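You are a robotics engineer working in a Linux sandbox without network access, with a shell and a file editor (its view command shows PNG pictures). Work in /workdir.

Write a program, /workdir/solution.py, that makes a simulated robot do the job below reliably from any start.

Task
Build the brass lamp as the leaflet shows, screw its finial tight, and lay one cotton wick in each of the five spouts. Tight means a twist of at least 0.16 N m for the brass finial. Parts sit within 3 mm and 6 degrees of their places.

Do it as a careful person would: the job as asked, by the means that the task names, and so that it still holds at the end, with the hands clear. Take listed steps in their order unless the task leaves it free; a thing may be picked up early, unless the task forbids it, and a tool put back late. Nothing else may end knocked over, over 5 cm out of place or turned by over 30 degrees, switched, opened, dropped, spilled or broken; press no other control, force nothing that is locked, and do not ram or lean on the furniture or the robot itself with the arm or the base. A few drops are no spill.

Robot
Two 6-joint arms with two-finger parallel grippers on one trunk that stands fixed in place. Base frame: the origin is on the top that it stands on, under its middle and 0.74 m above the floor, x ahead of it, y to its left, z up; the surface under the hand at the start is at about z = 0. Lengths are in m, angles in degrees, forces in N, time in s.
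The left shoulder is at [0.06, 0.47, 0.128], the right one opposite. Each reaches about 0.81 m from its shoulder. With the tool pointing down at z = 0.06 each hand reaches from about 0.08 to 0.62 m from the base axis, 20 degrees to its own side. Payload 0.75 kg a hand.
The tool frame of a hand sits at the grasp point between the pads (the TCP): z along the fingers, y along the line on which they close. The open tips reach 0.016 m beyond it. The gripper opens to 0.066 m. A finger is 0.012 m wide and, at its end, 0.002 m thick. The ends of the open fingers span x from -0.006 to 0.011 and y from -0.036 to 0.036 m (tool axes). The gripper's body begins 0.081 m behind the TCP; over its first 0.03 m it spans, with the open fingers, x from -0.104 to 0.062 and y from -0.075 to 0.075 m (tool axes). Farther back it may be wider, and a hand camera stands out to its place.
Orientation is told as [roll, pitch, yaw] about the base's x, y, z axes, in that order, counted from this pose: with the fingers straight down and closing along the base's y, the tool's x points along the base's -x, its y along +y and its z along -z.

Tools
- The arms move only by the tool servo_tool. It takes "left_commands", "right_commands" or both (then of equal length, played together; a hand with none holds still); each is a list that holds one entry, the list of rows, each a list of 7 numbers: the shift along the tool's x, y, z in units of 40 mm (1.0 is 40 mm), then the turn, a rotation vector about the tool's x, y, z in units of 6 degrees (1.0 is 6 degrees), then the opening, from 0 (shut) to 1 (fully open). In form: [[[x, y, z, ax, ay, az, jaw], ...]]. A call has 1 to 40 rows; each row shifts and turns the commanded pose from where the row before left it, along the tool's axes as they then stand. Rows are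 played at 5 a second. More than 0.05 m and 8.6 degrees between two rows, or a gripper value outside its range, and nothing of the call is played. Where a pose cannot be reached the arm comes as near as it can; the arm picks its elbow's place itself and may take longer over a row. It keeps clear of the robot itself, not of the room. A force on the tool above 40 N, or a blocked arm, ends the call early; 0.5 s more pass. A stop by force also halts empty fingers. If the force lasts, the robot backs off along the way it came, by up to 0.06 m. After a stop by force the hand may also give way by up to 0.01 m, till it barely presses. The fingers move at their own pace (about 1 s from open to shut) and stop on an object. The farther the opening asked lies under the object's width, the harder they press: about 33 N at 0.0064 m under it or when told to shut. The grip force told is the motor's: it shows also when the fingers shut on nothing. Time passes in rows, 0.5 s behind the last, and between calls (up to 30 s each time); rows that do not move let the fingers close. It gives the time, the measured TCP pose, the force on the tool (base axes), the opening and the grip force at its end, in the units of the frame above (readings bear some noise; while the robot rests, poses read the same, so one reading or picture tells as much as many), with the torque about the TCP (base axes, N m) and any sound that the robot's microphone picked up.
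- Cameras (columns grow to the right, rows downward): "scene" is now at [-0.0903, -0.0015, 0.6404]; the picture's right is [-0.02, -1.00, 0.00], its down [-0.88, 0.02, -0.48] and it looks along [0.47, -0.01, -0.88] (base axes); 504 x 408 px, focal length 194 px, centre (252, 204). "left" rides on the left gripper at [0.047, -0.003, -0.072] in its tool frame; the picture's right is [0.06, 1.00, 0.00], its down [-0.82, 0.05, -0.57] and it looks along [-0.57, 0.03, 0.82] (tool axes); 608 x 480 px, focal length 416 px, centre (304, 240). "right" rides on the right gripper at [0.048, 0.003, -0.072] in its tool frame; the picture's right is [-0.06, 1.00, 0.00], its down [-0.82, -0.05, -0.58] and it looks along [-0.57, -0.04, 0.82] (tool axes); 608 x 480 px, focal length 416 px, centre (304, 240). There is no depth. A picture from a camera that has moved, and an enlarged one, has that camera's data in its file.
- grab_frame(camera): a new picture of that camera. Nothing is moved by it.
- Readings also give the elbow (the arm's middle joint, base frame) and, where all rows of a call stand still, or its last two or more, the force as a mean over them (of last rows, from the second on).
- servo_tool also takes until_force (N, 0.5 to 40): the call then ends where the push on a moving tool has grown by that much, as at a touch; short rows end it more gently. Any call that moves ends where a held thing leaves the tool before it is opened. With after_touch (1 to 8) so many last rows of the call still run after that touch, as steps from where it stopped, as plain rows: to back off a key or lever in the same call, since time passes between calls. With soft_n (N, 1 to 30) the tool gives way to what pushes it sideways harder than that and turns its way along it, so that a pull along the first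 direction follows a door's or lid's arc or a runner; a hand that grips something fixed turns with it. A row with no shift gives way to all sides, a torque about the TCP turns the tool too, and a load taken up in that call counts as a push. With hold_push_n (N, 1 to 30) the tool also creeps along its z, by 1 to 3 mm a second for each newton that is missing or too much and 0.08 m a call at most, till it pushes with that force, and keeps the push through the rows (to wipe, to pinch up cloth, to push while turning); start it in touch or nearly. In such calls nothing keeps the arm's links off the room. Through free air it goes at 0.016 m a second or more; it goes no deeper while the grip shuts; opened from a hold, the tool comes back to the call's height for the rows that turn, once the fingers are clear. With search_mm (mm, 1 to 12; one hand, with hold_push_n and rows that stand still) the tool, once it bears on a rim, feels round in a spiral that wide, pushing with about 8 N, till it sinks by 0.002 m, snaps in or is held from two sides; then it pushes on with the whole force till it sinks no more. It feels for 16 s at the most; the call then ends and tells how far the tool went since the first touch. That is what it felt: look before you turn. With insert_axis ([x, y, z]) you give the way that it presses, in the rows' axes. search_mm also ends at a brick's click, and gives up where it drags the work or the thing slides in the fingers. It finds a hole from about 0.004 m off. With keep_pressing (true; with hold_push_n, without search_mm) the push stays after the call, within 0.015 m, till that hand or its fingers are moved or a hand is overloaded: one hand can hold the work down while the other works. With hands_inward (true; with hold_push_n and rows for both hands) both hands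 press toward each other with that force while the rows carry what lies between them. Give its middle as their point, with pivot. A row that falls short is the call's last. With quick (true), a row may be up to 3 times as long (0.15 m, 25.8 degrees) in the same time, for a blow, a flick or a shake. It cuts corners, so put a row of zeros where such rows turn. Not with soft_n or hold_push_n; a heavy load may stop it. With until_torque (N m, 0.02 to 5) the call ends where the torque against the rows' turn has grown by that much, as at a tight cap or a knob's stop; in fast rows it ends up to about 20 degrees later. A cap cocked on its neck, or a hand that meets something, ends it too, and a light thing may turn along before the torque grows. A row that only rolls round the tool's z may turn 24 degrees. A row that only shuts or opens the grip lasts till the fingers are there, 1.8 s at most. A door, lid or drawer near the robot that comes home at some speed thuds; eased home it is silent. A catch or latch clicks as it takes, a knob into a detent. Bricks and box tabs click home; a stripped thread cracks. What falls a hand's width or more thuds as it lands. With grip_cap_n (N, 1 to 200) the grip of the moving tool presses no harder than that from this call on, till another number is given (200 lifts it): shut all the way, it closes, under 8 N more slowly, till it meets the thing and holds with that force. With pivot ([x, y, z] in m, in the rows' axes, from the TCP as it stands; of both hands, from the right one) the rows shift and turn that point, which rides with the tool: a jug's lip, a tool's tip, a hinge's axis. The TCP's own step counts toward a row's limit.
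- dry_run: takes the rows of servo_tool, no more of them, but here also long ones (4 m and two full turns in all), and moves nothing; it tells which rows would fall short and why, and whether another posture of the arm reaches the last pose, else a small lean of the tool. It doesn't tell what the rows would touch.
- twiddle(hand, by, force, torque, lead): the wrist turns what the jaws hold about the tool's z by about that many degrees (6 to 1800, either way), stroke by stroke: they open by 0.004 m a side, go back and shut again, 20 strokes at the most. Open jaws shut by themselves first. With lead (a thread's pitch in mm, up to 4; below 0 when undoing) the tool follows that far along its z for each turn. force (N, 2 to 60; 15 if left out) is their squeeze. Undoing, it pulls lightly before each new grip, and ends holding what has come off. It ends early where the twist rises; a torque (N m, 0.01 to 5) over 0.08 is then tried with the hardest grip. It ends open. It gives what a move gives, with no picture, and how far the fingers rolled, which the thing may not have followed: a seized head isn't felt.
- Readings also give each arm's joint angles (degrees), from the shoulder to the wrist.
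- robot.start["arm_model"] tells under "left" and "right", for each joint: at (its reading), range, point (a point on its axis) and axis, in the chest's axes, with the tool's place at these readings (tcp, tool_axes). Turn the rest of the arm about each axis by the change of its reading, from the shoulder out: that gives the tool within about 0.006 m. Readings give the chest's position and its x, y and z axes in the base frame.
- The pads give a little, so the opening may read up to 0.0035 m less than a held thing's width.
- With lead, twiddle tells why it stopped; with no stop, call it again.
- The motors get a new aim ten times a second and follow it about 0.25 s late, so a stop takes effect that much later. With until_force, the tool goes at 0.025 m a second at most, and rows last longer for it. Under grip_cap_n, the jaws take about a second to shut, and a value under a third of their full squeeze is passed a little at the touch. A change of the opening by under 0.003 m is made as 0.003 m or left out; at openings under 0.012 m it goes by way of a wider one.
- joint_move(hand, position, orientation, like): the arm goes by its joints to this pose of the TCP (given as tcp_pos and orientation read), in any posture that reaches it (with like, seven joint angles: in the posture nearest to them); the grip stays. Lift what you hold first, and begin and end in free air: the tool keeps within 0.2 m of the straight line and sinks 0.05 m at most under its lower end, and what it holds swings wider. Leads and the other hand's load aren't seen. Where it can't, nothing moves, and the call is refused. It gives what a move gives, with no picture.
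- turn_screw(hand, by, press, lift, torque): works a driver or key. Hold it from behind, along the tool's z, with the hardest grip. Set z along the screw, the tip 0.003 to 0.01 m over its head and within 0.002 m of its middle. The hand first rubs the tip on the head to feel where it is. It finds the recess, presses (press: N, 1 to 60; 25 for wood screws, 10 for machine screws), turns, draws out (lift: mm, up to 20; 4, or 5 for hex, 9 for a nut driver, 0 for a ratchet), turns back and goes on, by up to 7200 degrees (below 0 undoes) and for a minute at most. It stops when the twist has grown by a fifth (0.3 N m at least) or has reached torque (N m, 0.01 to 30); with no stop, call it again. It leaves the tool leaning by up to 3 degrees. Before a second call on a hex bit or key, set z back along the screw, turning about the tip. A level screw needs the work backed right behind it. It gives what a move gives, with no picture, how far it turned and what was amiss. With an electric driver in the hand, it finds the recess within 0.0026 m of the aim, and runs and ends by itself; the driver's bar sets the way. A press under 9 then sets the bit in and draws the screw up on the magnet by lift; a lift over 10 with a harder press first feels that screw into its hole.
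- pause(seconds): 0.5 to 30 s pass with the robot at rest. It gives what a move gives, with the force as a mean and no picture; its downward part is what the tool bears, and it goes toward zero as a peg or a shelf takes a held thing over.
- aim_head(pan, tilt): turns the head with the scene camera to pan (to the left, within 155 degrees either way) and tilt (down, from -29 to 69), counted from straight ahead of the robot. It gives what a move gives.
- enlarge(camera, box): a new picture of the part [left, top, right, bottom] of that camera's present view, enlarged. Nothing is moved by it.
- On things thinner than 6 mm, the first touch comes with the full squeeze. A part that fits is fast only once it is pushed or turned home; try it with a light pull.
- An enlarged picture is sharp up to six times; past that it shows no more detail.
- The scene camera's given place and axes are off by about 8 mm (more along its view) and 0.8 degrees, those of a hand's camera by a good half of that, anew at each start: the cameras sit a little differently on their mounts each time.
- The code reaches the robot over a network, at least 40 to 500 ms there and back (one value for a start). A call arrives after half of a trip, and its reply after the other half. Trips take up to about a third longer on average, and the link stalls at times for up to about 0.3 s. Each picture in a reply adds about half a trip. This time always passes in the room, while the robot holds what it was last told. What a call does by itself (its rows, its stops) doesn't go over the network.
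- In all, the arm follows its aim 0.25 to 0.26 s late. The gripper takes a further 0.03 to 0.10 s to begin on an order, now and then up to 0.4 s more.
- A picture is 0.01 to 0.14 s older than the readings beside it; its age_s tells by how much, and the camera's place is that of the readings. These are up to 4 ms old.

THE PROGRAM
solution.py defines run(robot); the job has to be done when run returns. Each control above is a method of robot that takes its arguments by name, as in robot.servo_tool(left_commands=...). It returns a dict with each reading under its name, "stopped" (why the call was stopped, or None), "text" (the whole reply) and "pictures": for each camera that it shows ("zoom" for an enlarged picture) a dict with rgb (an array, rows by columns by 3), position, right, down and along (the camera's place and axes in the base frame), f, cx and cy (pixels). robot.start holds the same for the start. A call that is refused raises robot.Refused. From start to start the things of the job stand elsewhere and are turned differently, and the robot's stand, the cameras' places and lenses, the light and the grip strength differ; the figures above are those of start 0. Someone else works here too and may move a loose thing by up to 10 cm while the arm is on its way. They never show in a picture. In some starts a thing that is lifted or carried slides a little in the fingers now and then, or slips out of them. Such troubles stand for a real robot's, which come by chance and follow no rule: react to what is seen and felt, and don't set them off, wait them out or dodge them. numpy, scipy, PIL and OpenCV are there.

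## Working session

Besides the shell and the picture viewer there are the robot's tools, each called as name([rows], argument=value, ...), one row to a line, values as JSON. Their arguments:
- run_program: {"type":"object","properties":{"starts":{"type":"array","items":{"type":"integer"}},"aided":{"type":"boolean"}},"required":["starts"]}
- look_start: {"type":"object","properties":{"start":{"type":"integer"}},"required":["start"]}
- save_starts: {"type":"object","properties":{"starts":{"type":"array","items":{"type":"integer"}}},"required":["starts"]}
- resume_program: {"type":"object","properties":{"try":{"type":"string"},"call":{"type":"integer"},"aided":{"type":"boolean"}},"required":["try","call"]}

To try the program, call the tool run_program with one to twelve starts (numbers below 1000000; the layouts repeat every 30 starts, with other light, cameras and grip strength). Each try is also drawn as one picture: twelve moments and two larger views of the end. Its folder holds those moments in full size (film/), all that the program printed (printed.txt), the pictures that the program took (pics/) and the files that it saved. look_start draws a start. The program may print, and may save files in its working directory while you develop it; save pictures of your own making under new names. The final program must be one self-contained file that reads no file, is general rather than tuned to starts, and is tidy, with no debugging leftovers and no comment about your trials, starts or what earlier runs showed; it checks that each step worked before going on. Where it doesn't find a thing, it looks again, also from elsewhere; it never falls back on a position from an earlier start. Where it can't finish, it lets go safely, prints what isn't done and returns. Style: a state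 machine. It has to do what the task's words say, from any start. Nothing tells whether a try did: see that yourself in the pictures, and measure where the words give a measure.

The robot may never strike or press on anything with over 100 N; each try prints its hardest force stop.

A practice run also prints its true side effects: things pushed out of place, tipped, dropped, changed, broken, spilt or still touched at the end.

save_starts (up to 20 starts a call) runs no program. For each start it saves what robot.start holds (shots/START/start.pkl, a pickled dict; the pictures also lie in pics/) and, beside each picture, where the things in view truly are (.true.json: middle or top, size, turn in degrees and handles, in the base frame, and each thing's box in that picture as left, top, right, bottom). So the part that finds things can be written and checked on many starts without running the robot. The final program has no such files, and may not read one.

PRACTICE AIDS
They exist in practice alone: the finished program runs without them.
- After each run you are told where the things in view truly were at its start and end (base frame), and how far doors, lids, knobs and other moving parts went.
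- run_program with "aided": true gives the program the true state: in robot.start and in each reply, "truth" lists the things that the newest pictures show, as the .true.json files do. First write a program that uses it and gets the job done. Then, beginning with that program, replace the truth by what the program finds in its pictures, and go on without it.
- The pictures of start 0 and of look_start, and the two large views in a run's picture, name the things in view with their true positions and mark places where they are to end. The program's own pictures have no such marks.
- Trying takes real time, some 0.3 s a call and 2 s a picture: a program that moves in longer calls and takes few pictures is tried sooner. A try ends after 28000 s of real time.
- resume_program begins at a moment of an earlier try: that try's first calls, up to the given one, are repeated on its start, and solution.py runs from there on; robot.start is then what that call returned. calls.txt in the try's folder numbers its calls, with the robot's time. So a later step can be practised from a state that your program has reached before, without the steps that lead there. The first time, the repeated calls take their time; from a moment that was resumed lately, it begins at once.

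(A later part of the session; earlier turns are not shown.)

```bash
cd /workdir; sed -n 330,600p src/i_job.py
```

```text
        log("aligned", arm.bias / MM, self.offset.worst(), "lean", arm.load_pose.axis[:2] / DEG)  # dev
        arm.glide(self.over_rod(arm, ROD_TOP + self.HOVER), 0.004, still=2)

    def feel_down(self, arm, lowest):
        """Lowers the part in short steps; where it catches, lifts it and tries a little aside."""
        shape, height, catches = arm.held.shape, ROD_TOP + self.HOVER, 0
        aside = entry = np.zeros(3)
        while height > lowest:
            through = height < ROD_TOP - THREAD_LENGTH - shape.floor - 2 * MM
            height = max(lowest, height - (0.05 if through else 0.0115))
            arm.glide(self.over_rod(arm, height, aside), 0.008 if through else 0.003, still=1, learning=through)
            self.check_grip(arm)
            reached = arm.load_pose.p[2]
            log("  down to %.1f" % ((height - ROD_TOP) / MM), (arm.load_pose.p - self.world.rod(height) - arm.bias) / MM, aside[:2] / MM, arm.reply[arm.name + "_contact_force"])  # dev
            if reached < max(height + 2.5 * MM, lowest + 4 * MM):
                continue
            if catches == len(self.SEARCH):
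                raise Setback(f"the {shape.name} doesn't go down the rod")
            if reached > ROD_TOP - 4 * MM:
                self.offset.age()
                self.sight_load(arm, self.other(arm))
                aside = entry = self.SEARCH[catches] * self.offset.worst()[0]
            else:
                aside = entry + 0.8 * MM * heading(2.4 * catches)
            catches += 1
            height = reached + self.HOVER
            arm.glide(self.over_rod(arm, height, aside), 0.004, still=1, learning=False)

    def thread(self):
        """Lowers the held piece over the rod to its seat."""
        plan, world, arm = self.plan, self.world, self.plan.arm
        shape, low = arm.held.shape, plan.goal @ plan.grip
        self.present(arm, [low, backed_off(low)])
        self.feel_down(arm, plan.goal.p[2])
        axes = arm.load_pose.R
        part = Part(shape, Pose(world.rod(SEATS[shape]), swing(axes[:, 2], UP) @ axes))
        world.built.append(part)
        self.let_go(arm)
        picture = self.look(arm.name, part.middle, shape.radius + 0.02)
        fit = fit_part(shape, picture, part.pose.shifted(arm.bias), spread(np.array([1, 1, 3]) * MM, 1 * DEG),
                       4 * MM, self.hand_screen(arm))
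        log("seated", fit.support, (fit.pose.p - part.pose.p - arm.bias) / MM)  # dev
        keep(picture=picture, shape=shape.name, pose=part.pose, fit=fit.pose, screen=self.hand_screen(arm), kind="seated")  # dev
        self.note_progress()
        return self.choose

    # -------- the finial

    def about_rod(self, arm, tool, angles):
        centre = Pose(self.world.rod(0) + arm.bias, np.eye(3))
        return centre @ Pose.upright(np.zeros(3), angles) @ centre.inverse() @ tool

    def swing_round(self, arm, tool, end, step=None, **options):
        """Swings the hand about the rod, till it is that angle from the given tool pose."""
        start = wrap(math.atan2(*arm.pose.R[1::-1, 1]) - math.atan2(*tool.R[1::-1, 1]))
        count = math.ceil(abs(end - start) / (step or self.stroke.step) + 1)
        pace = np.minimum(np.minimum(np.arange(count) + 0.5, count - np.arange(count) - 0.5), 1)
        angles = start + (end - start) * np.cumsum(pace) / pace.sum()
        arm.follow(arm.joints(self.about_rod(arm, tool, angles)), quick=True, **options)

    def tell(self, arm, text):  # dev
        log("  ", text, ((arm.load_pose.p if arm.held else arm.pose.at(FINGERTIP)) - self.world.rod(ROD_TOP) - arm.bias) / MM, arm.reply[arm.name + "_contact_force"], arm.reply[arm.name + "_moment"], "w %.1f" % (arm.width / MM), true_of(arm.reply, "finial"), true_of(arm.reply, "foot"))  # dev
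  # dev
    def start_finial(self):
        """Sets the finial on the rod's tip and turns it till the thread holds it."""
        world, arm, half = self.world, self.plan.arm, self.stroke.half
        sweep = self.about_rod(arm, self.plan.goal @ self.plan.grip, np.linspace(-half, half, 9))
        self.present(arm, [sweep[k] for k in range(9)])
        for aside in self.SEARCH * 0.6:
            pressed = self.over_rod(arm, ROD_TOP - 4 * MM, aside * self.offset.worst()[0])
            arm.glide(pressed, 0.003, still=1, learning=False)
            self.tell(arm, "pressed")  # dev
            self.look(self.other(arm).name, world.rod(ROD_TOP), 0.025)  # dev
            self.swing_round(arm, pressed, half, learning=False)
            self.tell(arm, "turned back")  # dev
            self.look(self.other(arm).name, world.rod(ROD_TOP), 0.025)  # dev
            self.swing_round(arm, pressed, -half, learning=False)
            self.tell(arm, "turned on")  # dev
            self.look(self.other(arm).name, world.rod(ROD_TOP), 0.025)  # dev
            seated = arm.pose
            arm.glide(seated.shifted(4 * MM * UP), 0.002, still=1, learning=False)
            self.tell(arm, "pulled")  # dev
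            self.look(self.other(arm).name, world.rod(ROD_TOP), 0.025)  # dev
            self.check_grip(arm)
            if arm.pose.p[2] < seated.p[2] + 1.8 * MM:
                break
            self.swing_round(arm, pressed.shifted((4 * MM + self.HOVER) * UP), 0, still=1)
            self.offset.age()
            self.sight_load(arm, self.other(arm))
        else:
            raise Setback("the finial doesn't take the thread")
        arm.glide(seated, 0.003, learning=False)
        world.built.append(Part(FINIAL, Pose.upright(world.rod(ROD_TOP - PITCH))))
        arm.set_jaw(2 * FINIAL.radius + FINIAL.play, 2)
        arm.held, self.turned = None, 0.0
        self.note_progress()
        self.look(self.other(arm).name, world.rod(ROD_TOP), 0.025)  # dev
        self.tell(arm, "let go")  # dev
        return self.screw

    def reach_finial(self):
        """Brings an open hand round the finial that sits on the rod."""
        world, finial = self.world, self.world.placed(FINIAL)
        for self.stroke in plan_strokes(world, self.arms.values(), [finial]):
            arm = self.stroke.arm
            self.park(self.other(arm))
            arm.jaw = FULL_OPENING
            self.travel(arm, arm.joints(self.stroke.tool(finial.pose.p + arm.bias)), 0.02)
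            arm.set_jaw(2 * FINIAL.radius + FINIAL.play)
            return self.screw
        raise Setback("neither hand can turn the finial")

    def sight_finial(self, arm):
        """Corrects the rod's place and the finial's height by this hand's view of the finial."""
        finial = self.world.placed(FINIAL)
        picture = self.look(arm.name, finial.middle + arm.bias, 0.04)
        pose = finial.pose.shifted(arm.bias)
        fit = fit_part(FINIAL, picture, pose, spread(np.array([1.5, 1.5, 0.7]) * MM, 0.3 * DEG), 3 * MM,
                       self.hand_screen(arm))
        log("  finial seen", fit.support, fit.count, (fit.pose.p - pose.p) / MM, "z %.1f" % (finial.pose.p[2] / MM), arm.bias / MM)  # dev
        keep(picture=picture, shape=FINIAL.name, pose=pose, fit=fit.pose, screen=self.hand_screen(arm), kind="finial")  # dev
        if fit.support > 0.3:
            arm.bias = arm.bias + 0.5 * flat(fit.pose.p - pose.p)

    def screw(self):
        """One stroke: the open fingers swing back, shut on the finial and turn it on."""
        world, stroke = self.world, self.stroke
        arm, finial = stroke.arm, world.placed(FINIAL)
        self.sight_finial(arm)
        tool = stroke.tool(finial.pose.p + arm.bias)
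        self.swing_round(arm, tool, stroke.half, still=1)
        arm.set_jaw(0.0)
        self.tell(arm, "closed")  # dev
        if abs(arm.width - 2 * FINIAL.radius) > 4 * MM:
            raise Setback("the finial isn't between the fingers")
        try:
            self.swing_round(arm, tool, -stroke.half, learning=False, until_torque=0.25)
        except Stopped:
            self.tell(arm, "stopped")  # dev
            log(arm.reply["stopped"], "|", arm.reply["text"])  # dev
            arm.read(self.robot.pause(seconds=0.5))  # dev
            self.tell(arm, "paused")  # dev
            self.tight = self.turned > 9 * 2 * math.pi
        now = wrap(math.atan2(*arm.pose.R[1::-1, 1]) - math.atan2(*tool.R[1::-1, 1]))
        self.turned += stroke.half - now
        self.tell(arm, "turned %.0f" % (self.turned / DEG))  # dev
        finial.pose = Pose.upright(world.rod(max(ROD_TOP - PITCH * (1 + self.turned / 2 / math.pi), SEATS[FINIAL])))
        arm.set_jaw(2 * FINIAL.radius + FINIAL.play, 2)
        if not arm.tracked:
            arm.jump(arm.q)
        if self.turned > 14 * 2 * math.pi:  # dev
            self.tight = True  # dev
        if not self.tight:
            return self.screw
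        arm.jaw = FULL_OPENING
        self.swing_round(arm, tool, 0)
        if not world.placed(DISH):  # dev
            return None  # dev
        self.find_dish()
        return self.choose

    # -------- the wicks

    def lay_wick(self):
        """Lines the held wick up with its spout as the hand's camera sees it, and lays it in."""
        plan, world, arm = self.plan, self.world, self.plan.arm
        dish = world.placed(DISH)
        seat, seen = dish.pose.inverse() @ plan.goal, dish.pose.shifted(arm.bias)
        self.carry(arm, (plan.goal @ plan.grip).shifted(0.02 * UP + arm.bias))
        for height in (0.009, 0.0):
            picture = self.look(arm.name)
            screen = np.vstack([self.hand_screen(arm), moved_balls(Pose.upright(world.rod(SEATS[FINIAL])), FINIAL.balls())])
            fit = fit_part(DISH, picture, seen, spread(np.array([3, 3, 1.5]) * MM, np.array([0.7, 0.7, 4]) * DEG),
                           4 * MM, screen)
            log("dish", fit.support, fit.count, fit.pose.minus(seen)[:3] / MM, fit.pose.minus(seen)[3:] / DEG)  # dev
            keep(picture=picture, shape=DISH.name, pose=seen, fit=fit.pose, screen=screen, kind="dish", wick=arm.load_pose)  # dev
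            if fit.support < 0.3:
                raise Setback("the dish isn't seen well enough")
            seen = fit.pose
            tool = (seen @ seat @ arm.held.pose.inverse()).shifted(height * UP)
            if height:
                arm.settle(tool, 1 * MM)
            else:
                arm.glide(tool, 0.003, still=1, learning=False)
            log("wick at", (seen @ seat).inverse().at(arm.load_pose.at(WICK.middle)) / MM, (arm.pose.at(FINGERTIP) - tool.at(FINGERTIP)) / MM, arm.reply[arm.name + "_contact_force"])  # dev
        self.look(arm.name)  # dev
        world.built.append(Part(WICK, dish.pose @ seat))
        self.let_go(arm)
        picture = self.look(arm.name)  # dev
        keep(picture=picture, shape=WICK.name, pose=seen @ seat, fit=seen, screen=self.hand_screen(arm), kind="laid")  # dev
        self.note_progress()
        return self.choose

    def find_dish(self):
        """Finds from the head how the dish is turned on the rod."""
        world, dish = self.world, self.world.placed(DISH)
        for arm in self.arms.values():
            self.park(arm)
        picture = self.look("scene", dish.middle + 0.015 * UP, 0.085)
        prior = spread(np.array([3, 3, 2]) * MM, np.array([0.7, 0.7, 5]) * DEG)
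        fits = [fit_part(DISH, picture, dish.pose @ Pose.upright(np.zeros(3), yaw * DEG), prior, 4 * MM)
                for yaw in range(-36, 36, 6)]
        fit = max(fits, key=lambda fit: fit.support)
        log("dish from the head", np.array([f.support for f in fits]), fit.pose.minus(dish.pose)[:3] / MM, fit.pose.minus(dish.pose)[3:] / DEG)  # dev
        keep(picture=picture, shape=DISH.name, pose=dish.pose, fit=fit.pose, kind="headdish")  # dev
        dish.pose = Pose(dish.pose.p, swing(fit.pose.axis, UP) @ fit.pose.R)
        return picture, fit.pose

    def inspect(self):
        self.find_dish()
        return None

    # -------- setbacks

    def recover(self):
        """Gets the hands empty and clear, and starts again from a new look."""
        for arm in self.arms.values():
            arm.read(self.robot.pause(seconds=0.5))
            if arm.held and arm.width < 2 * MM:
                arm.held = None
            if not arm.tracked:
                arm.jump(arm.q)
            if arm.held:
                return self.put_back
            if arm.width < 0.025:
                arm.set_jaw(0.025, 2)
            if self.world and self.world.gaps(arm_balls(arm, arm.q, arm.width)).min() < 0.015:
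                self.draw_back(arm, 0.04)
        return self.survey

    def put_back(self):
        """Takes the held part off the rod and back to where it came from."""
        plan, world, arm = self.plan, self.world, self.plan.arm
        foot = arm.load_pose.p
        if norm(flat(foot - world.rod(0))) < 0.015 and foot[2] < ROD_TOP + 0.02:
            arm.glide(arm.pose.shifted((ROD_TOP + 0.02 - foot[2]) * UP), 0.006)
        arm.shunned.append(arm.joints(plan.goal @ plan.grip))
        plan.goal = plan.part.pose
        if norm(arm.load_pose.p - plan.goal.p) < 0.05:
            arm.glide(plan.goal @ plan.grip, 0.005, learning=False)
            self.let_go(arm)
        else:
            arm.held.pose = plan.grip.inverse()
            self.travel(arm, arm.joints((plan.goal @ plan.grip).shifted(0.04 * UP)), 0.03)
            arm.glide(plan.goal @ plan.grip, 0.005, learning=False)
            self.let_go(arm)
        return self.survey


def run(robot):
    job = Job(robot)
    job.run(job.orient)
```

```bash
cd /workdir; cat src/g_plan.py src/h_rig.py
```

```text
# ---------------------------------------------------------------------------- planning

PICKING_PLAY = 16 * MM


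def posture_cost(arm, q):
    """Low for postures in which the arm moves freely and precisely, infinite if forbidden."""
    _, _, elbow, forearm, wrist, hand = np.moveaxis(np.abs(q) / DEG, -1, 0)
    cost = (2 * ramp(wrist, 35, 11) + ramp(wrist, 112, 124) + 3 * ramp(elbow, 40, 20)
            + 2 * ramp(elbow, 140, 156) + (forearm / 90) ** 2 + ramp(hand, 130, 171))
    for shunned in arm.shunned:
        cost = cost + 4 * ramp(norm(q - shunned), 45 * DEG, 15 * DEG)
    return np.where(arm.linkage.allows(q, 4 * DEG), cost, np.inf)


def rate(world, arm, stages, width=FULL_OPENING, skip=(), others=None, room=1 * MM):
    """The cost of passing the tool through the stages, each a list of candidate poses.

    It is infinite where a pose is out of reach or leaves less than room to something.
    """
    q = np.stack([arm.joints(stage) for stage in stages], 1)
    cost = posture_cost(arm, q).max(1)
    cost[np.abs(np.diff(q, axis=1)).max((1, 2), initial=0) > 70 * DEG] = np.inf
    for stage in range(len(stages)):
        left = np.nonzero(np.isfinite(cost))[0]
        for some in np.array_split(left, 1 + len(left) // 300) if len(left) else ():
            balls = arm_balls(arm, q[some, stage], width)
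            ground, furniture, parts = world.gaps(balls, skip).min(-1)
            gap = np.minimum.reduce([furniture, parts, own_gap(arm, q[some, stage]) + room + 0.008])
            if others is not None:
                gap = np.minimum(gap, ball_gaps(balls, others).min(-1) - 0.012)
            clear = (gap > room) & (ground > room / 2)
            cost[some] += np.where(clear, 3 * ramp(gap, room + 0.012, room) / len(stages), np.inf)
    return cost


def backed_off(tool, distance=0.05):
    """The pose from which the tool approaches a grasp, and to which it withdraws."""
    return tool.shifted(distance * (0.15 * UP - tool.axis))


@dataclass
class Transfer:
    """How an arm takes a part (grip: the tool in the part's axes) and where it lets it go."""
    cost: float
    arm: Arm
    part: Part
    grip: Pose
    width: float
    goal: Pose


def plan_transfer(world, arms, part, grasps, goals, goal_costs, hover):
    """The cheapest way to bring a part to one of the goals, coming down from the height hover."""
    shape, best = part.shape, None
    grasps = [(grip, width) for grip, width in grasps
              if np.min(shape.distance(grip.apply(hand_balls(width + 3 * MM)[:, :3]))
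                        - hand_balls(width)[:, 3]) > -0.5 * MM]
    grips, width = Pose.stack([grip for grip, _ in grasps]), max(width for _, width in grasps)
    turns = Pose.upright(np.zeros(3), shape.spins())
    if shape.reversible:
        over = Pose(shape.height * UP, turn(X, math.pi)) @ turns
        turns = Pose(np.vstack([turns.p, over.p]), np.vstack([turns.R, over.R]))

    def askew(tools):
        """A cost for fingers that don't close level with each other."""
        return (np.maximum(np.abs(tools.R[:, 2, 1]) - abs(grips.R[0, 2, 1]), 0) / 0.25) ** 2

    picks = (part.pose @ turns @ grips[:, None]).flattened()
    for arm in arms:
        stages = [picks, backed_off(picks, 0.025), backed_off(picks), picks.shifted(0.04 * UP)]
        crossing = 3 * ramp(-arm.side * part.middle[1], -0.05, 0.2)
        pick_costs = askew(picks) + crossing + rate(world, arm, stages, width + PICKING_PLAY, [part])
        pick_costs = pick_costs.reshape(len(grasps), -1)
        for index in np.argsort(pick_costs.min(1)):
            cost, taken = pick_costs[index].min(), turns[np.argmin(pick_costs[index])]
            if cost >= (best.cost if best else np.inf):
                break
            grip, places = taken @ grips[index], goals @ grips[index]
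            above = places.shifted(np.outer(hover - goals.p[:, 2], UP))
            stages = [places, backed_off(places, shape.withdrawal), Pose((places.p + above.p) / 2, places.R),
                      above]
            costs = (cost + goal_costs + askew(places) + rate(world, arm, stages, width + shape.play, [part])
                     + 0.25 * np.nan_to_num(norm(arm.joints(places) - arm.joints(part.pose @ grip))))
            if costs.min() < (best.cost if best else np.inf):
                best = Transfer(costs.min(), arm, part, grip, width, goals[np.argmin(costs)] @ taken.inverse())
    return best


def plan_threading(world, arms, part):
    """To the rod; where the hand can't follow all the way, the part slides the rest."""
    slides = np.array([1, 10, 20, 30, 40, 55])[:, None] * MM
    spins = np.arange(0, 360, 10) * DEG
    goals = Pose.upright(world.rod(SEATS[part.shape] + slides[..., None]), spins).flattened()
    return plan_transfer(world, arms, part, part.shape.grasps(range(-30, 61, 5)), goals,
                         (goals.p[:, 2] - SEATS[part.shape]) / 0.012, ROD_TOP + 0.02)


def plan_wick(world, arms, wick, seat):
    """To its seat in the dish, rolled about its length if that helps the arm."""
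    goals = (seat @ Pose.upright(np.zeros(3), np.arange(0, 360, 10) * DEG)).shifted(1.5 * MM * UP)
    return plan_transfer(world, arms, wick, WICK.grasps([*range(-135, -44, 5), *range(45, 136, 5)]), goals,
                         0.0, seat.p[2] + 0.02)


@dataclass
class Stroke:
    """How an arm turns the finial: with the tool at this tilt, half either way from a heading."""
    arm: Arm
    tilt: int
    yaw: float
    half: float

    @property
    def step(self):
        """The turn per row that keeps the wrist at an easy pace."""
        return min(22 * DEG, 0.065 / max(math.sin(self.tilt * DEG), 0.01))

    @property
    def pace(self):
        return self.half / (20 + 4 * self.half / self.step)

    def tool(self, point):
        """The tool's pose in the middle of a stroke, with the finial's foot at that point."""
        return Pose.upright(point, self.yaw) @ next(FINIAL.grasps([self.tilt]))[0]


def plan_strokes(world, arms, skip):
    """The longest sweep about the rod for each arm and each tilt, the quickest first."""
    yaws, strokes = np.arange(0, 360, 5) * DEG, []
    for arm in arms:
        for tilt in range(0, 41, 5):
            stages = [Stroke(arm, tilt, yaws, 0).tool(world.rod(z)) for z in (ROD_TOP + 5 * MM, SEATS[FINIAL])]
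            q = arm.joints(stages[0])
            free = np.isfinite(rate(world, arm, stages, 2 * FINIAL.radius + FINIAL.play, skip))
            free &= (q[:, 2] > 27 * DEG) & (q[:, 4] > 20 * DEG)
            onward = free & np.roll(free, -1) & (np.abs(np.roll(q, -1, 0) - q).max(1) < 15 * DEG)
            runs = [np.argmin(np.roll(onward, -first)) for first in range(len(yaws))]
            half = min(max(runs) * 2.5 * DEG, 150 * DEG)
            if half > 15 * DEG:
                strokes.append(Stroke(arm, tilt, yaws[np.argmax(runs)] + max(runs) * 2.5 * DEG, half))
    return sorted(strokes, key=lambda stroke: -stroke.pace)


def plan_screwing(world, stroke, part):
    """To the rod's tip, held as the stroke needs it."""
    goals = Pose.upright(world.rod(ROD_TOP), np.array([stroke.yaw]))
    return plan_transfer(world, [stroke.arm], part, [next(FINIAL.grasps([stroke.tilt]))], goals, 0.0,
                         ROD_TOP + 0.02)


def free_spots(world, part, taker, count=10):
    """Roomy places on the board, near the lamp or near the arm that is to take the part next."""
    grid = np.stack(np.meshgrid(np.arange(-0.1, 0.091, 0.03), np.arange(-0.24, 0.241, 0.03), BOARD_TOP), -1)
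    spots = world.board.apply(grid.reshape(-1, 3))
    size = max(part.shape.radius, part.shape.height / 2) + 0.01
    gap = np.minimum(world.parts_distance(spots + 0.015 * UP, [part]), world.rails_distance(spots)) - size
    cost = 2 * ramp(gap, 0.045, 0) + norm(flat(spots - world.foot.pose.p)) / 0.15
    if taker:
        cost += 8 * ramp(norm(flat(spots - taker.linkage.shoulder)), 0.35, 0.65)
    order = [index for index in np.argsort(cost) if gap[index] > 0]
    chosen = []
    for index in order:
        if len(chosen) < count and all(norm(spots[index] - spots[other]) > 0.05 for other in chosen):
            chosen.append(index)
    return spots[chosen], cost[chosen]


def plan_standing(world, arms, part, taker=None):
    """To a free place on the board, upright."""
    spots, costs = free_spots(world, part, taker)
    goals = Pose.upright(spots[:, None], np.arange(0, 360, 20) * DEG).flattened()
    return plan_transfer(world, arms, part, part.shape.grasps(range(-60, 71, 5)), goals,
                         np.repeat(costs, 18), 0.06)


def plan_laying(world, arms, part, taker=None):
    """To a free place, on its side with its top toward a shoulder, where it is easily stood up."""
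    shape, goals, goal_costs = part.shape, [], []
    tilt = shape.rests[np.argmin(np.abs(shape.rests - math.pi / 2))]
    for spot, cost in zip(*free_spots(world, part, taker)):
        toward = min((arm.linkage.shoulder - spot for arm in arms), key=norm)
        for yaw in math.atan2(toward[1], toward[0]) + np.array([-30, 30]) * DEG:
            for spin in (0, math.pi):
                axes = turn(UP, yaw) @ turn(Y, tilt) @ turn(UP, spin)
                goals.append(world.rested(shape, Pose(spot + 0.03 * UP - axes @ shape.middle, axes)))
                goal_costs.append(cost)
    return plan_transfer(world, arms, part, shape.grasps(range(-170, 181, 10)), Pose.stack(goals),
                         np.array(goal_costs), 0.07)


def viewpoints(arm, targets, yaws, tilts, distances, dip=0.0):
    """Tool poses whose camera has a target at dip beyond its middle, away from the fingers."""
    mount = arm.calibration.mount
    offsets = mount.p + np.outer(distances, turn(Y, dip) @ mount.axis)
    axes = tool_axes(np.radians(yaws)[:, None], np.radians(tilts)).reshape(-1, 1, 3, 3)
    return Pose(np.reshape(targets, (-1, 1, 1, 3)) - (axes @ offsets[..., None])[..., 0], axes).flattened()


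def plan_calibration(world, arm, random, count=7):
    """Postures that look at the board's corners and edges and differ as much as they can."""
    spots = np.array([[-1, 1, 0], [1, 1, 0], [-1, 0.4, 0], [1, 0.3, 0]]) * [*BOARD_HALF, 0] * [1, arm.side, 1]
    poses = viewpoints(arm, world.board.apply(spots), range(0, 360, 20), (-10, 10, 30, 45), (0.2, 0.3), 8 * DEG)
    cost = rate(world, arm, [poses], room=0.035) + 0.5 * random.random(len(poses.p))
    cost[poses.p[:, 2] < 0.08] = np.inf
    q = arm.joints(poses[cost < min(cost.min() + 2.5, 1e3)])
    chosen = [arm.q]
    for _ in range(count if len(q) else 0):
        apart = norm((q[:, None] - np.array(chosen)) * [1.5, 1.5, 1, 1, 1, 0.5]).min(1)
        chosen.append(q[np.argmax(apart)])
    tour, chosen = chosen[:1], chosen[1:]
    while chosen:
        tour.append(chosen.pop(np.argmin(norm(np.array(chosen) - tour[-1]))))
    return tour[1:]


def plan_view(world, arm, target, tilts, distances):
    """The easiest posture from which the camera sees the target, or None."""
    poses = viewpoints(arm, target, range(0, 360, 20), tilts, distances, 8 * DEG)
    cost = rate(world, arm, [poses], room=0.02)
    return arm.joints(poses[np.argmin(cost)]) if np.isfinite(cost.min()) else None


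def plan_watching(world, arm, slopes, points, others, screen, wanted):
    """A posture from which the camera sees the points at the rod's tip from the side.

    slopes are the angles (degrees) at which it may look down, others balls to keep clear of
    and screen those that may hide the points. The view should show offsets along wanted.
    """
    target = world.rod(ROD_TOP + 0.01)
    poses = viewpoints(arm, target, range(0, 360, 10), 47 - np.array(slopes), (0.19, 0.23), 8 * DEG)
    poses = Pose(np.vstack([poses.p, arm.pose.p]), np.vstack([poses.R, arm.pose.R[None]]))
    cost = rate(world, arm, [poses], others=others, room=0.008)
    cameras = poses @ arm.calibration.mount
    sights = target - cameras.p
    slope = angle_between(sights[-1], UP) / DEG - 90
    stays = (angle_between(cameras.axis[-1], sights[-1]) < 12 * DEG and norm(sights[-1]) < 0.25
             and min(slopes) - 3 < slope < max(slopes) + 3)
    cost[-1] += -2 if stays else np.inf
    across = norm(np.cross(unit(flat(sights)), wanted))
    cost += norm(wanted) * (6 * ramp(across, 0.95, 0.5) + 20 * ramp(across, 0.5, 0))
    for index in np.nonzero(np.isfinite(cost))[0]:
        cost[index] += 5 * hidden_by(screen, cameras.p[index], points).mean()
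    if not np.isfinite(cost.min()):
        raise Setback(f"the {arm.name} hand finds no place to watch the rod from")
    return arm.joints(poses[np.argmin(cost)])


def waypoints_near(arm, ends, random, count=70):
    """Random postures round each end of a route and above the way between them."""
    sizes = random.choice([0.02, 0.04, 0.08], (count, 1))
    twists = sizes * (random.normal(size=(count, 6)) * [1, 1, 0.7, 3, 3, 3] + [0, 0, 1.2, 0, 0, 0])
    twists[:3] = np.outer([0.05, 0.12, 0.2], [0, 0, 1, 0, 0, 0])
    between = ends[0] + random.random((count, 6)) * (ends[1] - ends[0])
    between += random.random((count, 1)) * (np.radians([0, -25, 100, 0, 85, 0]) - between) * [0, 1, 1, 1, 1, 0]
    between[:, 0] += random.normal(size=count) * 20 * DEG
    q = np.vstack([between] + [arm.joints(arm.calibration.tool(end).nudged(twists)) for end in ends])
    return q[arm.linkage.allows(q)]


def plan_route(world, arm, goal, others, room, random):
    """Waypoints that take the arm to the goal's joint angles, or None."""
    def measure(q):
        balls = arm_balls(arm, q, max(arm.width, arm.jaw), arm.held)
        return balls[..., :3], np.vstack([world.gaps(balls), [ball_gaps(balls, others) - 0.01]])

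    def free(q):
        """Where every ball keeps the room, or gains on what little it has at the ends."""
        places, gaps = measure(q)
        needed = np.minimum(*(gap - 2 * MM + 0.25 * norm(places - place) for place, gap in zip(
            end_places, np.moveaxis(end_gaps, 1, 0)[:, :, None])))
        return (own_gap(arm, q) > own_room) & np.all(gaps > np.minimum(needed, room), (0, 2))

    def joined(a, b):
        path = np.linspace(a, b, 3 + int(np.abs(b - a) @ [0.5, 0.5, 0.4, 0.2, 0.2, 0.1] / 0.02))[1:-1]
        return free(path[::5]).all() and free(path).all()

    ends = np.array([arm.q, goal])
    end_places, end_gaps = measure(ends)
    own_room = min(0, own_gap(arm, ends).min() - 3 * MM)
    if joined(*ends):
        return ends[1:]
    nodes = waypoints_near(arm, ends, random)
    nodes = np.vstack([ends, nodes[free(nodes)]])
    lengths = norm((nodes[:, None] - nodes) * [2, 2, 2, 1, 1, 0.5]) + 0.3
    checked = np.zeros(lengths.shape, bool)
    for _ in range(400):
        onward, route = dijkstra(lengths, indices=1, return_predecessors=True)[1], [0]
        if onward[0] < 0:
            break
        while route[-1] != 1:
            route.append(onward[route[-1]])
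        for a, b in sorted(zip(route, route[1:]), key=min):
            if not (checked[a, b] or joined(nodes[a], nodes[b])):
                lengths[a, b] = lengths[b, a] = np.inf
                break
            checked[a, b] = checked[b, a] = True
        else:
            return nodes[route[1:]]
    return None


# ---------------------------------------------------------------------------- the robot

class Rig:
    """The two arms and three cameras, and the moves and looks that the steps share."""

    def __init__(self, robot):
        self.robot = robot
        self.arms = {name: Arm(robot, name) for name in ("left", "right")}
        self.lenses = {name: Picture(data) for name, data in robot.start["pictures"].items()}
        self.head = self.world = None
        self.room, self.random = 0.035, np.random.default_rng(0)

    def other(self, arm):
        return self.arms["left" if arm.name == "right" else "right"]

    def look(self, camera, target=None, half=0.0):
        """A new picture; with a target, enlarged to show that far round it."""
        arm = self.arms.get(camera)
        if target is None:
            picture = Picture(self.robot.grab_frame(camera=camera)["pictures"][camera])
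        else:
            lens = self.lenses[camera]
            lens.pose = arm.calibration.camera(arm.q) if arm else self.head
            reach = lens.size * np.clip(half * lens.scale(target) / lens.size[1], 1 / 12, 0.5)
            middle = np.clip(lens.project(target), reach, lens.size - reach)
            box = np.rint([*(middle - reach), *(middle + reach)]).astype(int).tolist()
            picture = Picture(self.robot.enlarge(camera=camera, box=box)["pictures"]["zoom"])
        if arm:
            arm.q = arm.linkage.inverse(picture.told @ arm.calibration.told_mount.inverse())
            picture.pose = arm.calibration.camera(arm.q)
        elif self.head:
            picture.pose = self.head
        return picture

    def travel(self, arm, goal, speed=0.04):
        """Takes the arm to these joint angles, moving the other one away if it is in the way."""
        if not arm.tracked:
            arm.jump(arm.q)
        if np.abs(goal - arm.q).max() < 0.5 * DEG:
            return
        other = self.other(arm)
        for room in (self.room, self.room / 2):
            for make_way in (False, True):
                others = arm_balls(other, other.q, other.width, other.held)
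                blocked = ball_gaps(arm_balls(arm, goal, arm.jaw, arm.held), others).min() < 0.01
                if (make_way or blocked) and not other.held and not arm.parking:
                    self.park(other)
                    others = arm_balls(other, other.q, other.width)
                route = plan_route(self.world, arm, goal, others, room, self.random)
                if route is not None:
                    arm.follow(arm.timed(route, speed), still=1)
                    arm.tracked = np.abs(arm.q - goal).max() < 3 * DEG
                    if not arm.tracked:
                        raise Setback(f"the {arm.name} arm didn't arrive")
                    return
        arm.shunned.append(goal)
        raise Setback(f"the {arm.name} arm finds no free way")

    def park(self, arm):
        """Puts the hand high up on its own side, out of the head camera's view of the board."""
        arm.parking = True
        try:
            self.travel(arm, np.radians([-10 * arm.side, -20, 100, 0, 80, 0]))
        finally:
            arm.parking = False

    def find_board(self):
        for tilt in (None, 60, 69, 50):
            if tilt:
                self.robot.aim_head(pan=0, tilt=tilt)
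            self.head = None
            picture = self.look("scene")
            board = find_board(picture)
            if board:
                board = self.world.board if self.world and self.world.foot else board
                fit = sight_board(picture, board, (0.01, 1 * DEG), (12, 6, 3, 2))
                log("board", board.p, fit.support)  # dev
                if fit.support > 0.4:
                    self.head = corrected_camera(picture, fit)
                    return board
        raise Setback("the work board isn't in sight")

    def calibrate(self, arm):
        """Finds where the hand and its camera truly are, from the fingers and the board's edges."""
        calibration = arm.calibration = Calibration(arm.linkage, arm.calibration.told_mount)
        views = []

        def sight(q, picture, sure):
            picture.pose = calibration.camera(q)
            fit = sight_board(picture, self.world.board, *(
                ((0.004, 1 * DEG), (15, 6, 3)) if sure else ((0.012, 3 * DEG), (60, 25, 8, 4, 3))))
            if fit.support * fit.count > 15:
                calibration.add_board(q, picture, fit)

        for goal in plan_calibration(self.world, arm, self.random):
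            try:
                self.travel(arm, goal)
            except Setback as setback:
                log("calibration view skipped", setback)  # dev
                continue
            picture = self.look(arm.name)
            picture.pose = calibration.mount
            eye = Pose(picture.pose.p, np.eye(3))
            fit = fit_outline(lambda picture, pose: finger_outline(picture, pose @ eye.inverse(), arm.width),
                              [picture], eye, spread(0.006, 0.8 * DEG), (40, 20, 8, 4, 3), trust=4)
            if fit.support > 0.4:
                calibration.add_fingers(picture, fit)
                calibration.solve()
            views.append((arm.q, picture))
            sight(*views[-1], len(calibration.sightings) > 3)
            calibration.solve()
            log("cal", len(views), fit.support, np.degrees(calibration.offsets))  # dev
        for _ in range(2):
            calibration.sightings = []
            for view in views:
                sight(*view, True)
            misfits = calibration.solve()
        log("calibrated", arm.name, misfits, np.degrees(calibration.offsets), calibration.values[6:9] / MM, np.degrees(calibration.values[9:12]), calibration.values[12:15] / MM)  # dev
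        if (np.sum(misfits < 6) < 5 or not calibration.finger_sightings
                or np.abs(calibration.values / calibration.DOUBT).max() > 5):
            calibration.set(np.zeros(18))
            raise Setback(f"the {arm.name} arm's views of the board don't agree")
        arm.calibrated = True

    def hand_screen(self, *arms):
        """The hands as balls that may hide things from a camera, less the camera's own housing."""
        return np.vstack([moved_balls(arm.pose, hand_balls(arm.width)) for arm in arms])
```

```bash
cd /workdir; cat src/d_shapes.py src/e_world.py
```

```text
# ---------------------------------------------------------------------------- the parts

def crease_edge(inner, outer):
    return is_brass(inner) * is_brass(outer)


def box_distance(points, middle, half):
    beyond = np.abs(points - middle) - half
    return norm(np.maximum(beyond, 0)) + np.minimum(beyond.max(-1), 0)


def rod_distance(points, start, end):
    span = end - start
    share = np.clip((points - start) @ span / (span @ span), 0, 1)
    return norm(points - start - share[..., None] * span)


class Shape:
    """A turned part, given by its profile (radius and height in mm) from the bottom up.

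    grips pairs each height at which the fingers may hold it with how far their tips pass
    the axis; holes are the radii of the bore in its bottom and top face; hollow continues
    the profile inward from the top rim. The fingers open by play to let it go, and draw
    back by withdrawal.
    """
    CELL, BORDER = 0.5 * MM, 30 * MM

    def __init__(self, name, mass, profile, grips=(), holes=(3.6, 3.6), hollow=(), edge=brass_edge,
                 play=16, withdrawal=45):
        self.name, self.mass, self.edge = name, mass, edge
        self.play, self.withdrawal = play * MM, withdrawal * MM
        self.profile, self.grips, self.holes = (np.array(v) * MM for v in (profile, grips, holes))
        self.radius, self.height = self.profile.max(0)
        self.middle = UP * self.height / 2
        self.reversible = np.allclose(self.profile[::-1] * [1, -1] + [0, self.height], self.profile)
        section = np.vstack([self.profile[0] * [0, 1], self.profile, self.profile[-1] * [0, 1]])
        self.normals = unit(np.diff(section, axis=0)[:, ::-1] * [1, -1])
        if hollow:
            section = np.vstack([section[:-1], np.array(hollow) * MM])
        self.floor = section[-1, 1]
        size = (np.array([self.height + self.BORDER, self.radius]) + self.BORDER) / self.CELL
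        solid = np.zeros(size.astype(int), np.uint8)
        cv2.fillPoly(solid, [np.int32((section + [0, self.BORDER]) / self.CELL * 16)], 1, shift=4)
        self.field = self.CELL * (ndimage.distance_transform_edt(1 - solid)
                                  - ndimage.distance_transform_edt(solid) + solid)
        self.rests = self.resting_tilts(solid)

    def resting_tilts(self, solid):
        """The tilts of the axis at which the part lies still on a level top."""
        rows, columns = np.nonzero(solid)
        balance = np.array([0, np.average(rows, weights=columns) * self.CELL - self.BORDER])
        corners = np.vstack([self.profile, self.profile * [-1, 1]])
        hull = corners[cv2.convexHull(np.float32(corners / MM), returnPoints=False)[:, 0]]
        tilts = set()
        for a, b in zip(hull, np.roll(hull, -1, 0)):
            along = unit(b - a)
            if -1 * MM < (balance - a) @ along < norm(b - a) + 1 * MM and norm(b - a) > 5.5 * MM:
                tilt = math.acos(along[0])
                tilts.add(round(min(tilt, math.pi - tilt) if self.reversible else tilt, 2))
        return np.array(sorted(tilts))

    def resting_axes(self):
        for tilt in self.rests:
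            lying = 0.1 < tilt < math.pi - 0.1
            for yaw in range(0, 360, 15) if lying else [0]:
                yield turn(UP, yaw * DEG) @ turn(Y, tilt)

    def radius_at(self, height):
        return np.interp(height, self.profile[:, 1], self.profile[:, 0])

    def rings(self, count=24):
        around = heading(np.arange(count) * 2 * math.pi / count)
        return self.profile[:, :1, None] * around + self.profile[:, 1:, None] * UP

    def distance(self, points):
        """Signed distance of points, given in the part's own axes, from its surface."""
        cell = np.stack([points[..., 2] + self.BORDER, np.hypot(points[..., 0], points[..., 1])], -1)
        cell /= self.CELL
        inside = np.clip(cell, 0, np.array(self.field.shape) - 1)
        index = np.rint(inside).astype(int)
        return self.field[index[..., 0], index[..., 1]] + self.CELL * norm(cell - inside)

    def against_background(self, eye, points, normals):
        """Which outline points have none of the part just outside them, seen from the eye."""
        points = points + 0.7 * MM * normals
        reach = max(2 * self.radius, self.height)
        steps = np.arange(-reach, reach, 2 * MM)[:, None]
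        probes = points[:, None] + unit(points - eye)[:, None] * steps
        return self.distance(probes).min(1) > 0.1 * MM

    def silhouette(self, eye):
        facing = math.atan2(eye[1], eye[0])
        around = heading(facing + np.arange(0.5, 72) * 5 * DEG)
        points, tangents, outward = [], [], []
        for i, (radius, height) in enumerate(self.profile):
            circle = radius * around + height * UP
            faces = self.normals[i:i + 2, :1, None] * around + self.normals[i:i + 2, 1:, None] * UP
            rim = np.prod(np.sum(faces * (eye - circle), -1), 0) < 0
            rim[::2] &= radius > 18 * MM
            points.append(circle[rim])
            tangents.append(np.cross(UP, around[rim]))
            outward.append(faces.sum(0)[rim])
        for a, b, (out, up) in zip(self.profile, self.profile[1:], self.normals[1:]):
            cosine = (out * a[0] - up * (eye[2] - a[1])) / (out * norm(eye[:2]) + 1e-12)
            count = round(norm(b - a) / (2 * MM))
            for side in (-1, 1) if abs(cosine) < 1 and count else ():
                radial = heading(facing + side * math.acos(cosine))
                plane = np.array([radial, UP])
                points.append((a + np.outer((np.arange(count) + 0.5) / count, b - a)) @ plane)
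                tangents.append(np.tile((b - a) @ plane, (count, 1)))
                outward.append(np.tile([out, up] @ plane, (count, 1)))
        points, tangents, outward = map(np.vstack, (points, tangents, outward))
        return points, sight_normals(eye, points, tangents, outward)

    def face_edges(self, eye):
        """The bore and the near rim of the end face that is turned toward the eye."""
        around = heading(math.atan2(eye[1], eye[0]) + np.arange(-11.5, 12) * 15 * DEG)
        for end, (radius, height), hole in zip((0, -1), self.profile[[0, -1]], self.holes):
            height = self.floor if end else height
            if hole and unit(eye - height * UP)[2] * self.normals[end, 1] > 0.15:
                circles = [(hole, around, hole_edge)]
                if radius < 0.03 and self.normals[end] @ self.normals[1 if end == 0 else -2] < 0.8:
                    circles.append((radius, around[7:17], crease_edge))
                for size, radial, judge in circles:
                    points = size * radial + height * UP
                    if self.distance(points + 4 * MM * unit(eye - points)).min() > 0:
                        yield points, sight_normals(eye, points, np.cross(UP, radial), radial), judge

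    def outline(self, picture, pose):
        eye = pose.inverse().at(picture.pose.p)
        points, normals = self.silhouette(eye)
        free = self.against_background(eye, points, normals)
        for points, normals, judge in [(points[free], normals[free], self.edge),
                                       *self.face_edges(eye)]:
            yield pose.apply(points), normals @ pose.R.T, judge

    def lumps(self):
        """Point sets whose convex hulls make up the part."""
        rings = self.rings()
        return [rings[i:i + 2].reshape(-1, 3) for i in range(len(rings) - 1)]

    def paint(self, picture, pose, canvas, zoom=1.0, corner=0.0):
        for lump in self.lumps():
            pixels = (picture.project(pose.apply(lump)) - corner) * zoom
            cv2.fillConvexPoly(canvas, cv2.convexHull(np.int32(pixels * 8)), 1, shift=3)
        return canvas

    def balls(self):
        """A coarse cover of the part, for carrying it clear of other things."""
        points = np.vstack([self.rings(10).reshape(-1, 3) * [share, share, 1] for share in (0.4, 1)])
        return np.column_stack([points, np.full(len(points), self.radius / 4)])

    def grasps(self, tilts):
        """Tool poses in the part's axes for these tilts (degrees), and the fingers' width."""
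        for height, overshoot in self.grips:
            for tilt in tilts:
                axes = tool_axes(0.0, tilt * DEG)
                yield (Pose(height * UP - axes @ (FINGERTIP - overshoot * UP), axes),
                       2 * self.radius_at(height))

    def spins(self):
        """The turns about its axis that leave the part looking the same."""
        return np.arange(0, 360, 10) * DEG


class Dish(Shape):
    """The oil dish: a bowl with five spouts, which is held by its slanting wall."""
    SPOUT_AXES = turn(UP, np.arange(5) * 72 * DEG)
    # One side of a spout: root and tip of its upper edge, tip and root of its lower edge.
    SPOUT = np.array([[57.3, 8, 24.8], [68.6, 6.6, 22.7], [68.8, 6.6, 18.4], [55, 8, 16]]) * MM
    WALL, WALL_SLANT = np.array([54.3, 0, 20.5]) * MM, 23 * DEG

    def resting_axes(self):
        return (turn(UP, yaw * DEG) @ turn(Y, tilt) for tilt in (0, math.pi) for yaw in range(0, 72, 6))

    def distance(self, points):
        radius = np.hypot(points[..., 0], points[..., 1])
        angle = wrap(5 * np.arctan2(points[..., 1], points[..., 0])) / 5
        short = 69 * MM - radius * np.cos(angle)
        spout = np.maximum.reduce([
            np.abs(radius * np.sin(angle)) - 6.6 * MM - 0.12 * short, -short, short - 16 * MM,
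            points[..., 2] - 22.7 * MM - 0.19 * short, 18.4 * MM - 0.176 * short - points[..., 2]])
        return np.minimum(super().distance(points), spout)

    def silhouette(self, eye):
        groups = [super().silhouette(eye)]
        left, right = self.SPOUT, self.SPOUT * [1, -1, 1]
        edges = [(side[a], side[b]) for side in (left, right) for a, b in ((0, 1), (2, 3))]
        for axes in self.SPOUT_AXES:
            middle = axes @ (left.mean(0) * [1, 0, 1])
            for a, b in np.array(edges + [(left[2], right[2])]) @ axes.T:
                points = a + np.outer(np.linspace(0.15, 0.85, 4), b - a)
                groups.append((points, sight_normals(eye, points, b - a, points - middle)))
        return map(np.vstack, zip(*groups))

    def lumps(self):
        spout = np.vstack([self.SPOUT, self.SPOUT * [1, -1, 1]])
        return super().lumps() + [spout @ axes.T for axes in self.SPOUT_AXES]

    def grasps(self, tilts):
        for between in (29 * DEG, 43 * DEG):
            wall = Pose.upright(np.zeros(3), between) @ Pose(self.WALL, turn(Y, self.WALL_SLANT))
            for tilt in tilts:
                for yaw in (-90 * DEG, 90 * DEG) if abs(tilt) < 42 else ():
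                    axes = tool_axes(yaw, tilt * DEG)
                    yield wall @ Pose(-axes @ (FINGERTIP - 4 * MM * UP), axes), 4 * MM

    def spins(self):
        return np.arange(5) * 72 * DEG


FOOT = Shape("foot", 1.0, [(66, 0), (66, 5), (60.5, 6.5), (60, 11), (45, 18), (28, 28), (28, 32)],
             holes=(0, 0))
BELL = Shape("bell piece", 0.1, [(26, 0), (26, 3), (24.4, 9.6), (21.4, 16), (17, 21), (12.6, 25),
                                 (14, 28.5), (13.2, 32)], [(31.5, 6)])
LARGE_COLLAR = Shape("large collar", 0.1, [(13, 0), (26.3, 2), (27, 3), (27, 8), (26.3, 9), (13, 11)],
                     [(8, 5)])
VASE = Shape("vase piece", 0.1, [(11, 0), (15.5, 6), (17.3, 13), (14.5, 22), (10.7, 31), (11, 38),
                                 (12, 45)], [(42, 8)])
SMALL_COLLAR = Shape("small collar", 0.05, [(11, 0), (19.3, 2), (20, 3), (20, 8), (19.3, 9), (11, 11)],
                     [(8, 5)])
BEAD = Shape("stem bead", 0.05, [(10, 0), (14.2, 5), (15, 10), (14.2, 15), (10, 20)], [(11, 7)])
FLARED = Shape("flared piece", 0.05, [(13, 0), (13, 8), (22, 20), (22, 25)], [(22.5, 8)])
DISH = Dish("oil dish", 0.2, [(13, 0), (13, 4), (44, 8), (51, 11), (55, 17.5), (58, 25)],
            hollow=[(54.2, 25), (49, 12), (0, 12)])
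SLEEVE = Shape("top sleeve", 0.03, [(10, 0), (11.5, 2.5), (11.5, 15.5), (10, 18)], [(11, 6)])
FINIAL = Shape("finial", 0.08, [(11.8, 0), (11.8, 16), (7, 16.1), (7, 18.5), (10.3, 23.5), (11.7, 28),
                                (9.8, 34.5), (6.3, 44), (0.9, 62)], [(11, 5), (28, 5)], holes=(3, 0))
WICK = Shape("wick", 0.0, [(3.2, 0), (3.2, 52)], [(19.5, 2.5)], holes=(0, 0), edge=cotton_edge,
             play=8, withdrawal=30)

STACK = [BELL, LARGE_COLLAR, VASE, SMALL_COLLAR, BEAD, FLARED, DISH, SLEEVE]
SEATS = dict(zip(STACK + [FINIAL], BOARD_TOP + np.cumsum([part.floor for part in [FOOT] + STACK])))
ROD_RADIUS, ROD_TOP = 3 * MM, BOARD_TOP + 0.217
THREAD_RADIUS, THREAD_LENGTH, PITCH = 2.75 * MM, 11 * MM, 1 * MM
WICK_SEATS = Pose(np.zeros(3), Dish.SPOUT_AXES) @ Pose(np.array([20, 0, 15.2]) * MM, turn(Y, 80 * DEG))


# ---------------------------------------------------------------------------- the room

@dataclass(eq=False)
class Part:
    """A part and its pose: in the room or, while it is held, in the tool's axes."""
    shape: Shape
    pose: Pose
    score: float = 0.0

    @property
    def middle(self):
        return self.pose.at(self.shape.middle)


def balls_in(low, high, radius):
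    """Balls (x, y, z, radius) that fill a box; all given in mm."""
    lines = [np.linspace(a + radius, b - radius, 1 + math.ceil((b - a - 2 * radius) / (1.7 * radius + 1)))
             for a, b in zip(low, high)]
    return np.stack(np.meshgrid(*lines, [radius]), -1).reshape(-1, 4) * MM


def moved_balls(pose, balls):
    points = pose.apply(balls[..., :3])
    return np.concatenate([points, np.broadcast_to(balls[..., 3:], points.shape[:-1] + (1,))], -1)


FINGER_BALLS = np.vstack([
    balls_in((back, 0, z - half), (front, 2 * half, z + half), half) for z, back, front, half in (
        (15, -1.5, 7.7, 1), (11, -3, 9, 1.8), (6, -5, 10, 3), (-1, -7, 12, 4.5), (-11, -11, 14, 7),
        (-24, -16, 18, 9.5), (-40, -24, 22, 13), (-57, -29, 25, 15))])
BODY_BALLS = np.vstack([
    balls_in((-34, -77, -104), (22, 77, -70), 12),
    balls_in((-110, -28, -142), (-54, 28, -89), 14),
    balls_in((24, -23, -106), (66, 23, -68), 14),
    balls_in((-62, -18, -136), (-26, 18, -100), 18)])
WRIST_BALLS = balls_in((-38, -38, -235), (38, 38, -95), 38)


def hand_balls(width):
    finger = FINGER_BALLS + [0, width / 2, 0, 0]
    return np.vstack([finger, finger * [1, -1, 1, 1], BODY_BALLS, WRIST_BALLS])


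def link_balls(arm, q):
    """Balls along the upper arm and the forearm."""
    elbow, wrist, _, _ = arm.linkage.chain(q + arm.calibration.offsets)
    shoulder = arm.linkage.shoulder
    points = np.stack([a + share * (b - a) for a, b in ((shoulder, elbow), (elbow, wrist))
                       for share in (0.17, 0.33, 0.5, 0.67, 0.83, 1)][2:], -2)
    balls = np.concatenate([points, np.full(points.shape[:-1] + (1,), 0.04)], -1)
    return moved_balls(arm.calibration.base, balls)


def arm_balls(arm, q, width=FULL_OPENING, held=None):
    """The links, the hand and what it holds, as balls in the room."""
    hand = hand_balls(width)
    if held:
        hand = np.vstack([hand, moved_balls(held.pose, held.shape.balls())])
    return np.concatenate([link_balls(arm, q), moved_balls(arm.calibration.tool(q), hand)], -2)


def ball_gaps(these, those):
    """The gap between each of these balls and the nearest of those."""
    those = np.swapaxes(those, -1, -2)
    squares = (np.sum(these[..., :3] ** 2, -1, keepdims=True) - 2 * these[..., :3] @ those[..., :3, :]
               + np.sum(those[..., :3, :] ** 2, -2, keepdims=True))
    return (np.sqrt(np.maximum(squares, 0)) - these[..., 3:] - those[..., 3:, :]).min(-1)


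def own_gap(arm, q):
    """The gap between the hand's body and the arm that carries it."""
    body = moved_balls(arm.calibration.tool(q), BODY_BALLS)
    return ball_gaps(link_balls(arm, q)[..., :-1, :], body).min(-1)


def hidden_by(balls, eye, points):
    """Which points lie behind any of the balls, seen from the eye."""
    rays, centres = points - eye, balls[:, :3] - eye
    depth = unit(rays) @ centres.T
    aside = np.sum(centres ** 2, -1) - depth ** 2
    return np.any((aside < balls[:, 3] ** 2) & (depth > 0.02) & (depth < norm(rays)[:, None]), 1)


class World:
    """What is known of the room: the board, the loose parts and the lamp as far as built."""
    POST = np.array([[0, 0, -0.05], [0, 0, 0.05], [-0.08, 0, 0.65]])

    def __init__(self, board):
        self.board = board
        self.loose, self.built = [], []
        self.foot = self.rails = None

    def on_board(self, points):
        return (points - self.board.p) @ self.board.R

    def rod(self, height):
        return flat(self.foot.pose.p) + height * UP

    def placed(self, shape):
        return next((part for part in self.built if part.shape is shape), None)

    def move_lamp(self, point):
        """Notes a new place of the foot, and so of all that sits on it."""
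        for part in self.built:
            part.pose = part.pose.shifted(flat(point - self.foot.pose.p))
        self.foot = Part(FOOT, Pose.upright(flat(point) + BOARD_TOP * UP))

    def empty_seats(self):
        """Where the wicks are to lie in the spouts that have none yet."""
        seats = self.placed(DISH).pose @ WICK_SEATS
        wicks = [part.middle for part in self.built if part.shape is WICK]
        return [seats[k] for k in range(5) if all(norm(seats[k].at(WICK.middle) - wick) > 0.02 for wick in wicks)]

    def in_work_area(self, points):
        x, y = np.moveaxis(self.on_board(points)[..., :2], -1, 0)
        return (x > -0.3) & (x < BOARD_HALF[0] + 0.035) & (np.abs(y) < BOARD_HALF[1] + 0.1)

    def rails_distance(self, points):
        if self.rails is None:
            return np.inf
        return box_distance(np.abs(self.on_board(points) - self.rails), RAIL_OFFSET * X, RAIL_HALF)

    def ground_distance(self, points):
        local = self.on_board(points)
        board = box_distance(local, UP * (BOARD_TOP - 0.05), np.append(BOARD_HALF, 0.05))
        return np.minimum(np.minimum(local[..., 2], board), self.rails_distance(points))

    def furniture_distance(self, points):
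        """From the camera post, the arms' bases, the leaflet and what stands behind the board."""
        local = self.on_board(points)
        behind = local[..., 0] - BOARD_HALF[0] - 8 * MM
        leaflet = np.maximum.reduce([0.94 * (0.364 * local[..., 2] - behind), local[..., 2] - 0.27,
                                     np.abs(local[..., 1]) - 0.33])
        mirrored = np.abs(points) * Y + points * (X + UP)
        return np.minimum.reduce([
            leaflet, np.maximum(-behind + 0.01, local[..., 2] - 0.12),
            rod_distance(points, *self.POST[:2]) - 0.052, rod_distance(points, *self.POST[1:]) - 0.04,
            box_distance(mirrored, np.array([0, 0.47, 0]), np.array([0.135, 0.075, 0.02])),
            box_distance(mirrored, np.array([0.06, 0.47, 0.08]), np.array([0.05, 0.05, 0.08]))])

    def parts_distance(self, points, skip=()):
        """From the rod and the parts, up to 0.1 m."""
        distance = np.full(points.shape[:-1], 0.1)
        if self.foot and self.foot not in skip:
            rod = rod_distance(points, self.rod(0.03), self.rod(ROD_TOP - ROD_RADIUS)) - ROD_RADIUS
            distance = np.minimum(distance, rod)
        for part in [self.foot] + self.built + self.loose:
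            if part and part not in skip:
                size = max(part.shape.radius, part.shape.height / 2)
                near = np.sum((points - part.middle) ** 2, -1) < (size + 0.08) ** 2
                local = (points[near] - part.pose.p) @ part.pose.R
                distance[near] = np.minimum(distance[near], part.shape.distance(local))
        return distance

    def gaps(self, balls, skip=()):
        """Each ball's gaps to the ground, to the furniture and to the parts."""
        points = balls[..., :3]
        return np.array([self.ground_distance(points), self.furniture_distance(points),
                         self.parts_distance(points, skip)]) - balls[..., 3]

    def rested(self, shape, pose, way=-UP):
        """The pose shifted along a downward direction until the part touches the ground."""
        points = shape.rings().reshape(-1, 3)
        for _ in range(6):
            gap = self.ground_distance(pose.apply(points)).min()
            pose = pose.shifted(way * gap / max(-way[2], 0.3))
        return pose

    def nearest_edge(self, shape, pose):
        """The direction of a board edge that the part may be leaning on, or None."""
        beyond = np.abs(self.on_board(pose.apply(shape.rings().reshape(-1, 3)))[:, :2]) - BOARD_HALF
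        if beyond.max(1).min() > 6 * MM or beyond.max() < -2 * MM:
            return None
        return self.board.R[:, 1 - np.argmax(beyond.max(0))]
```

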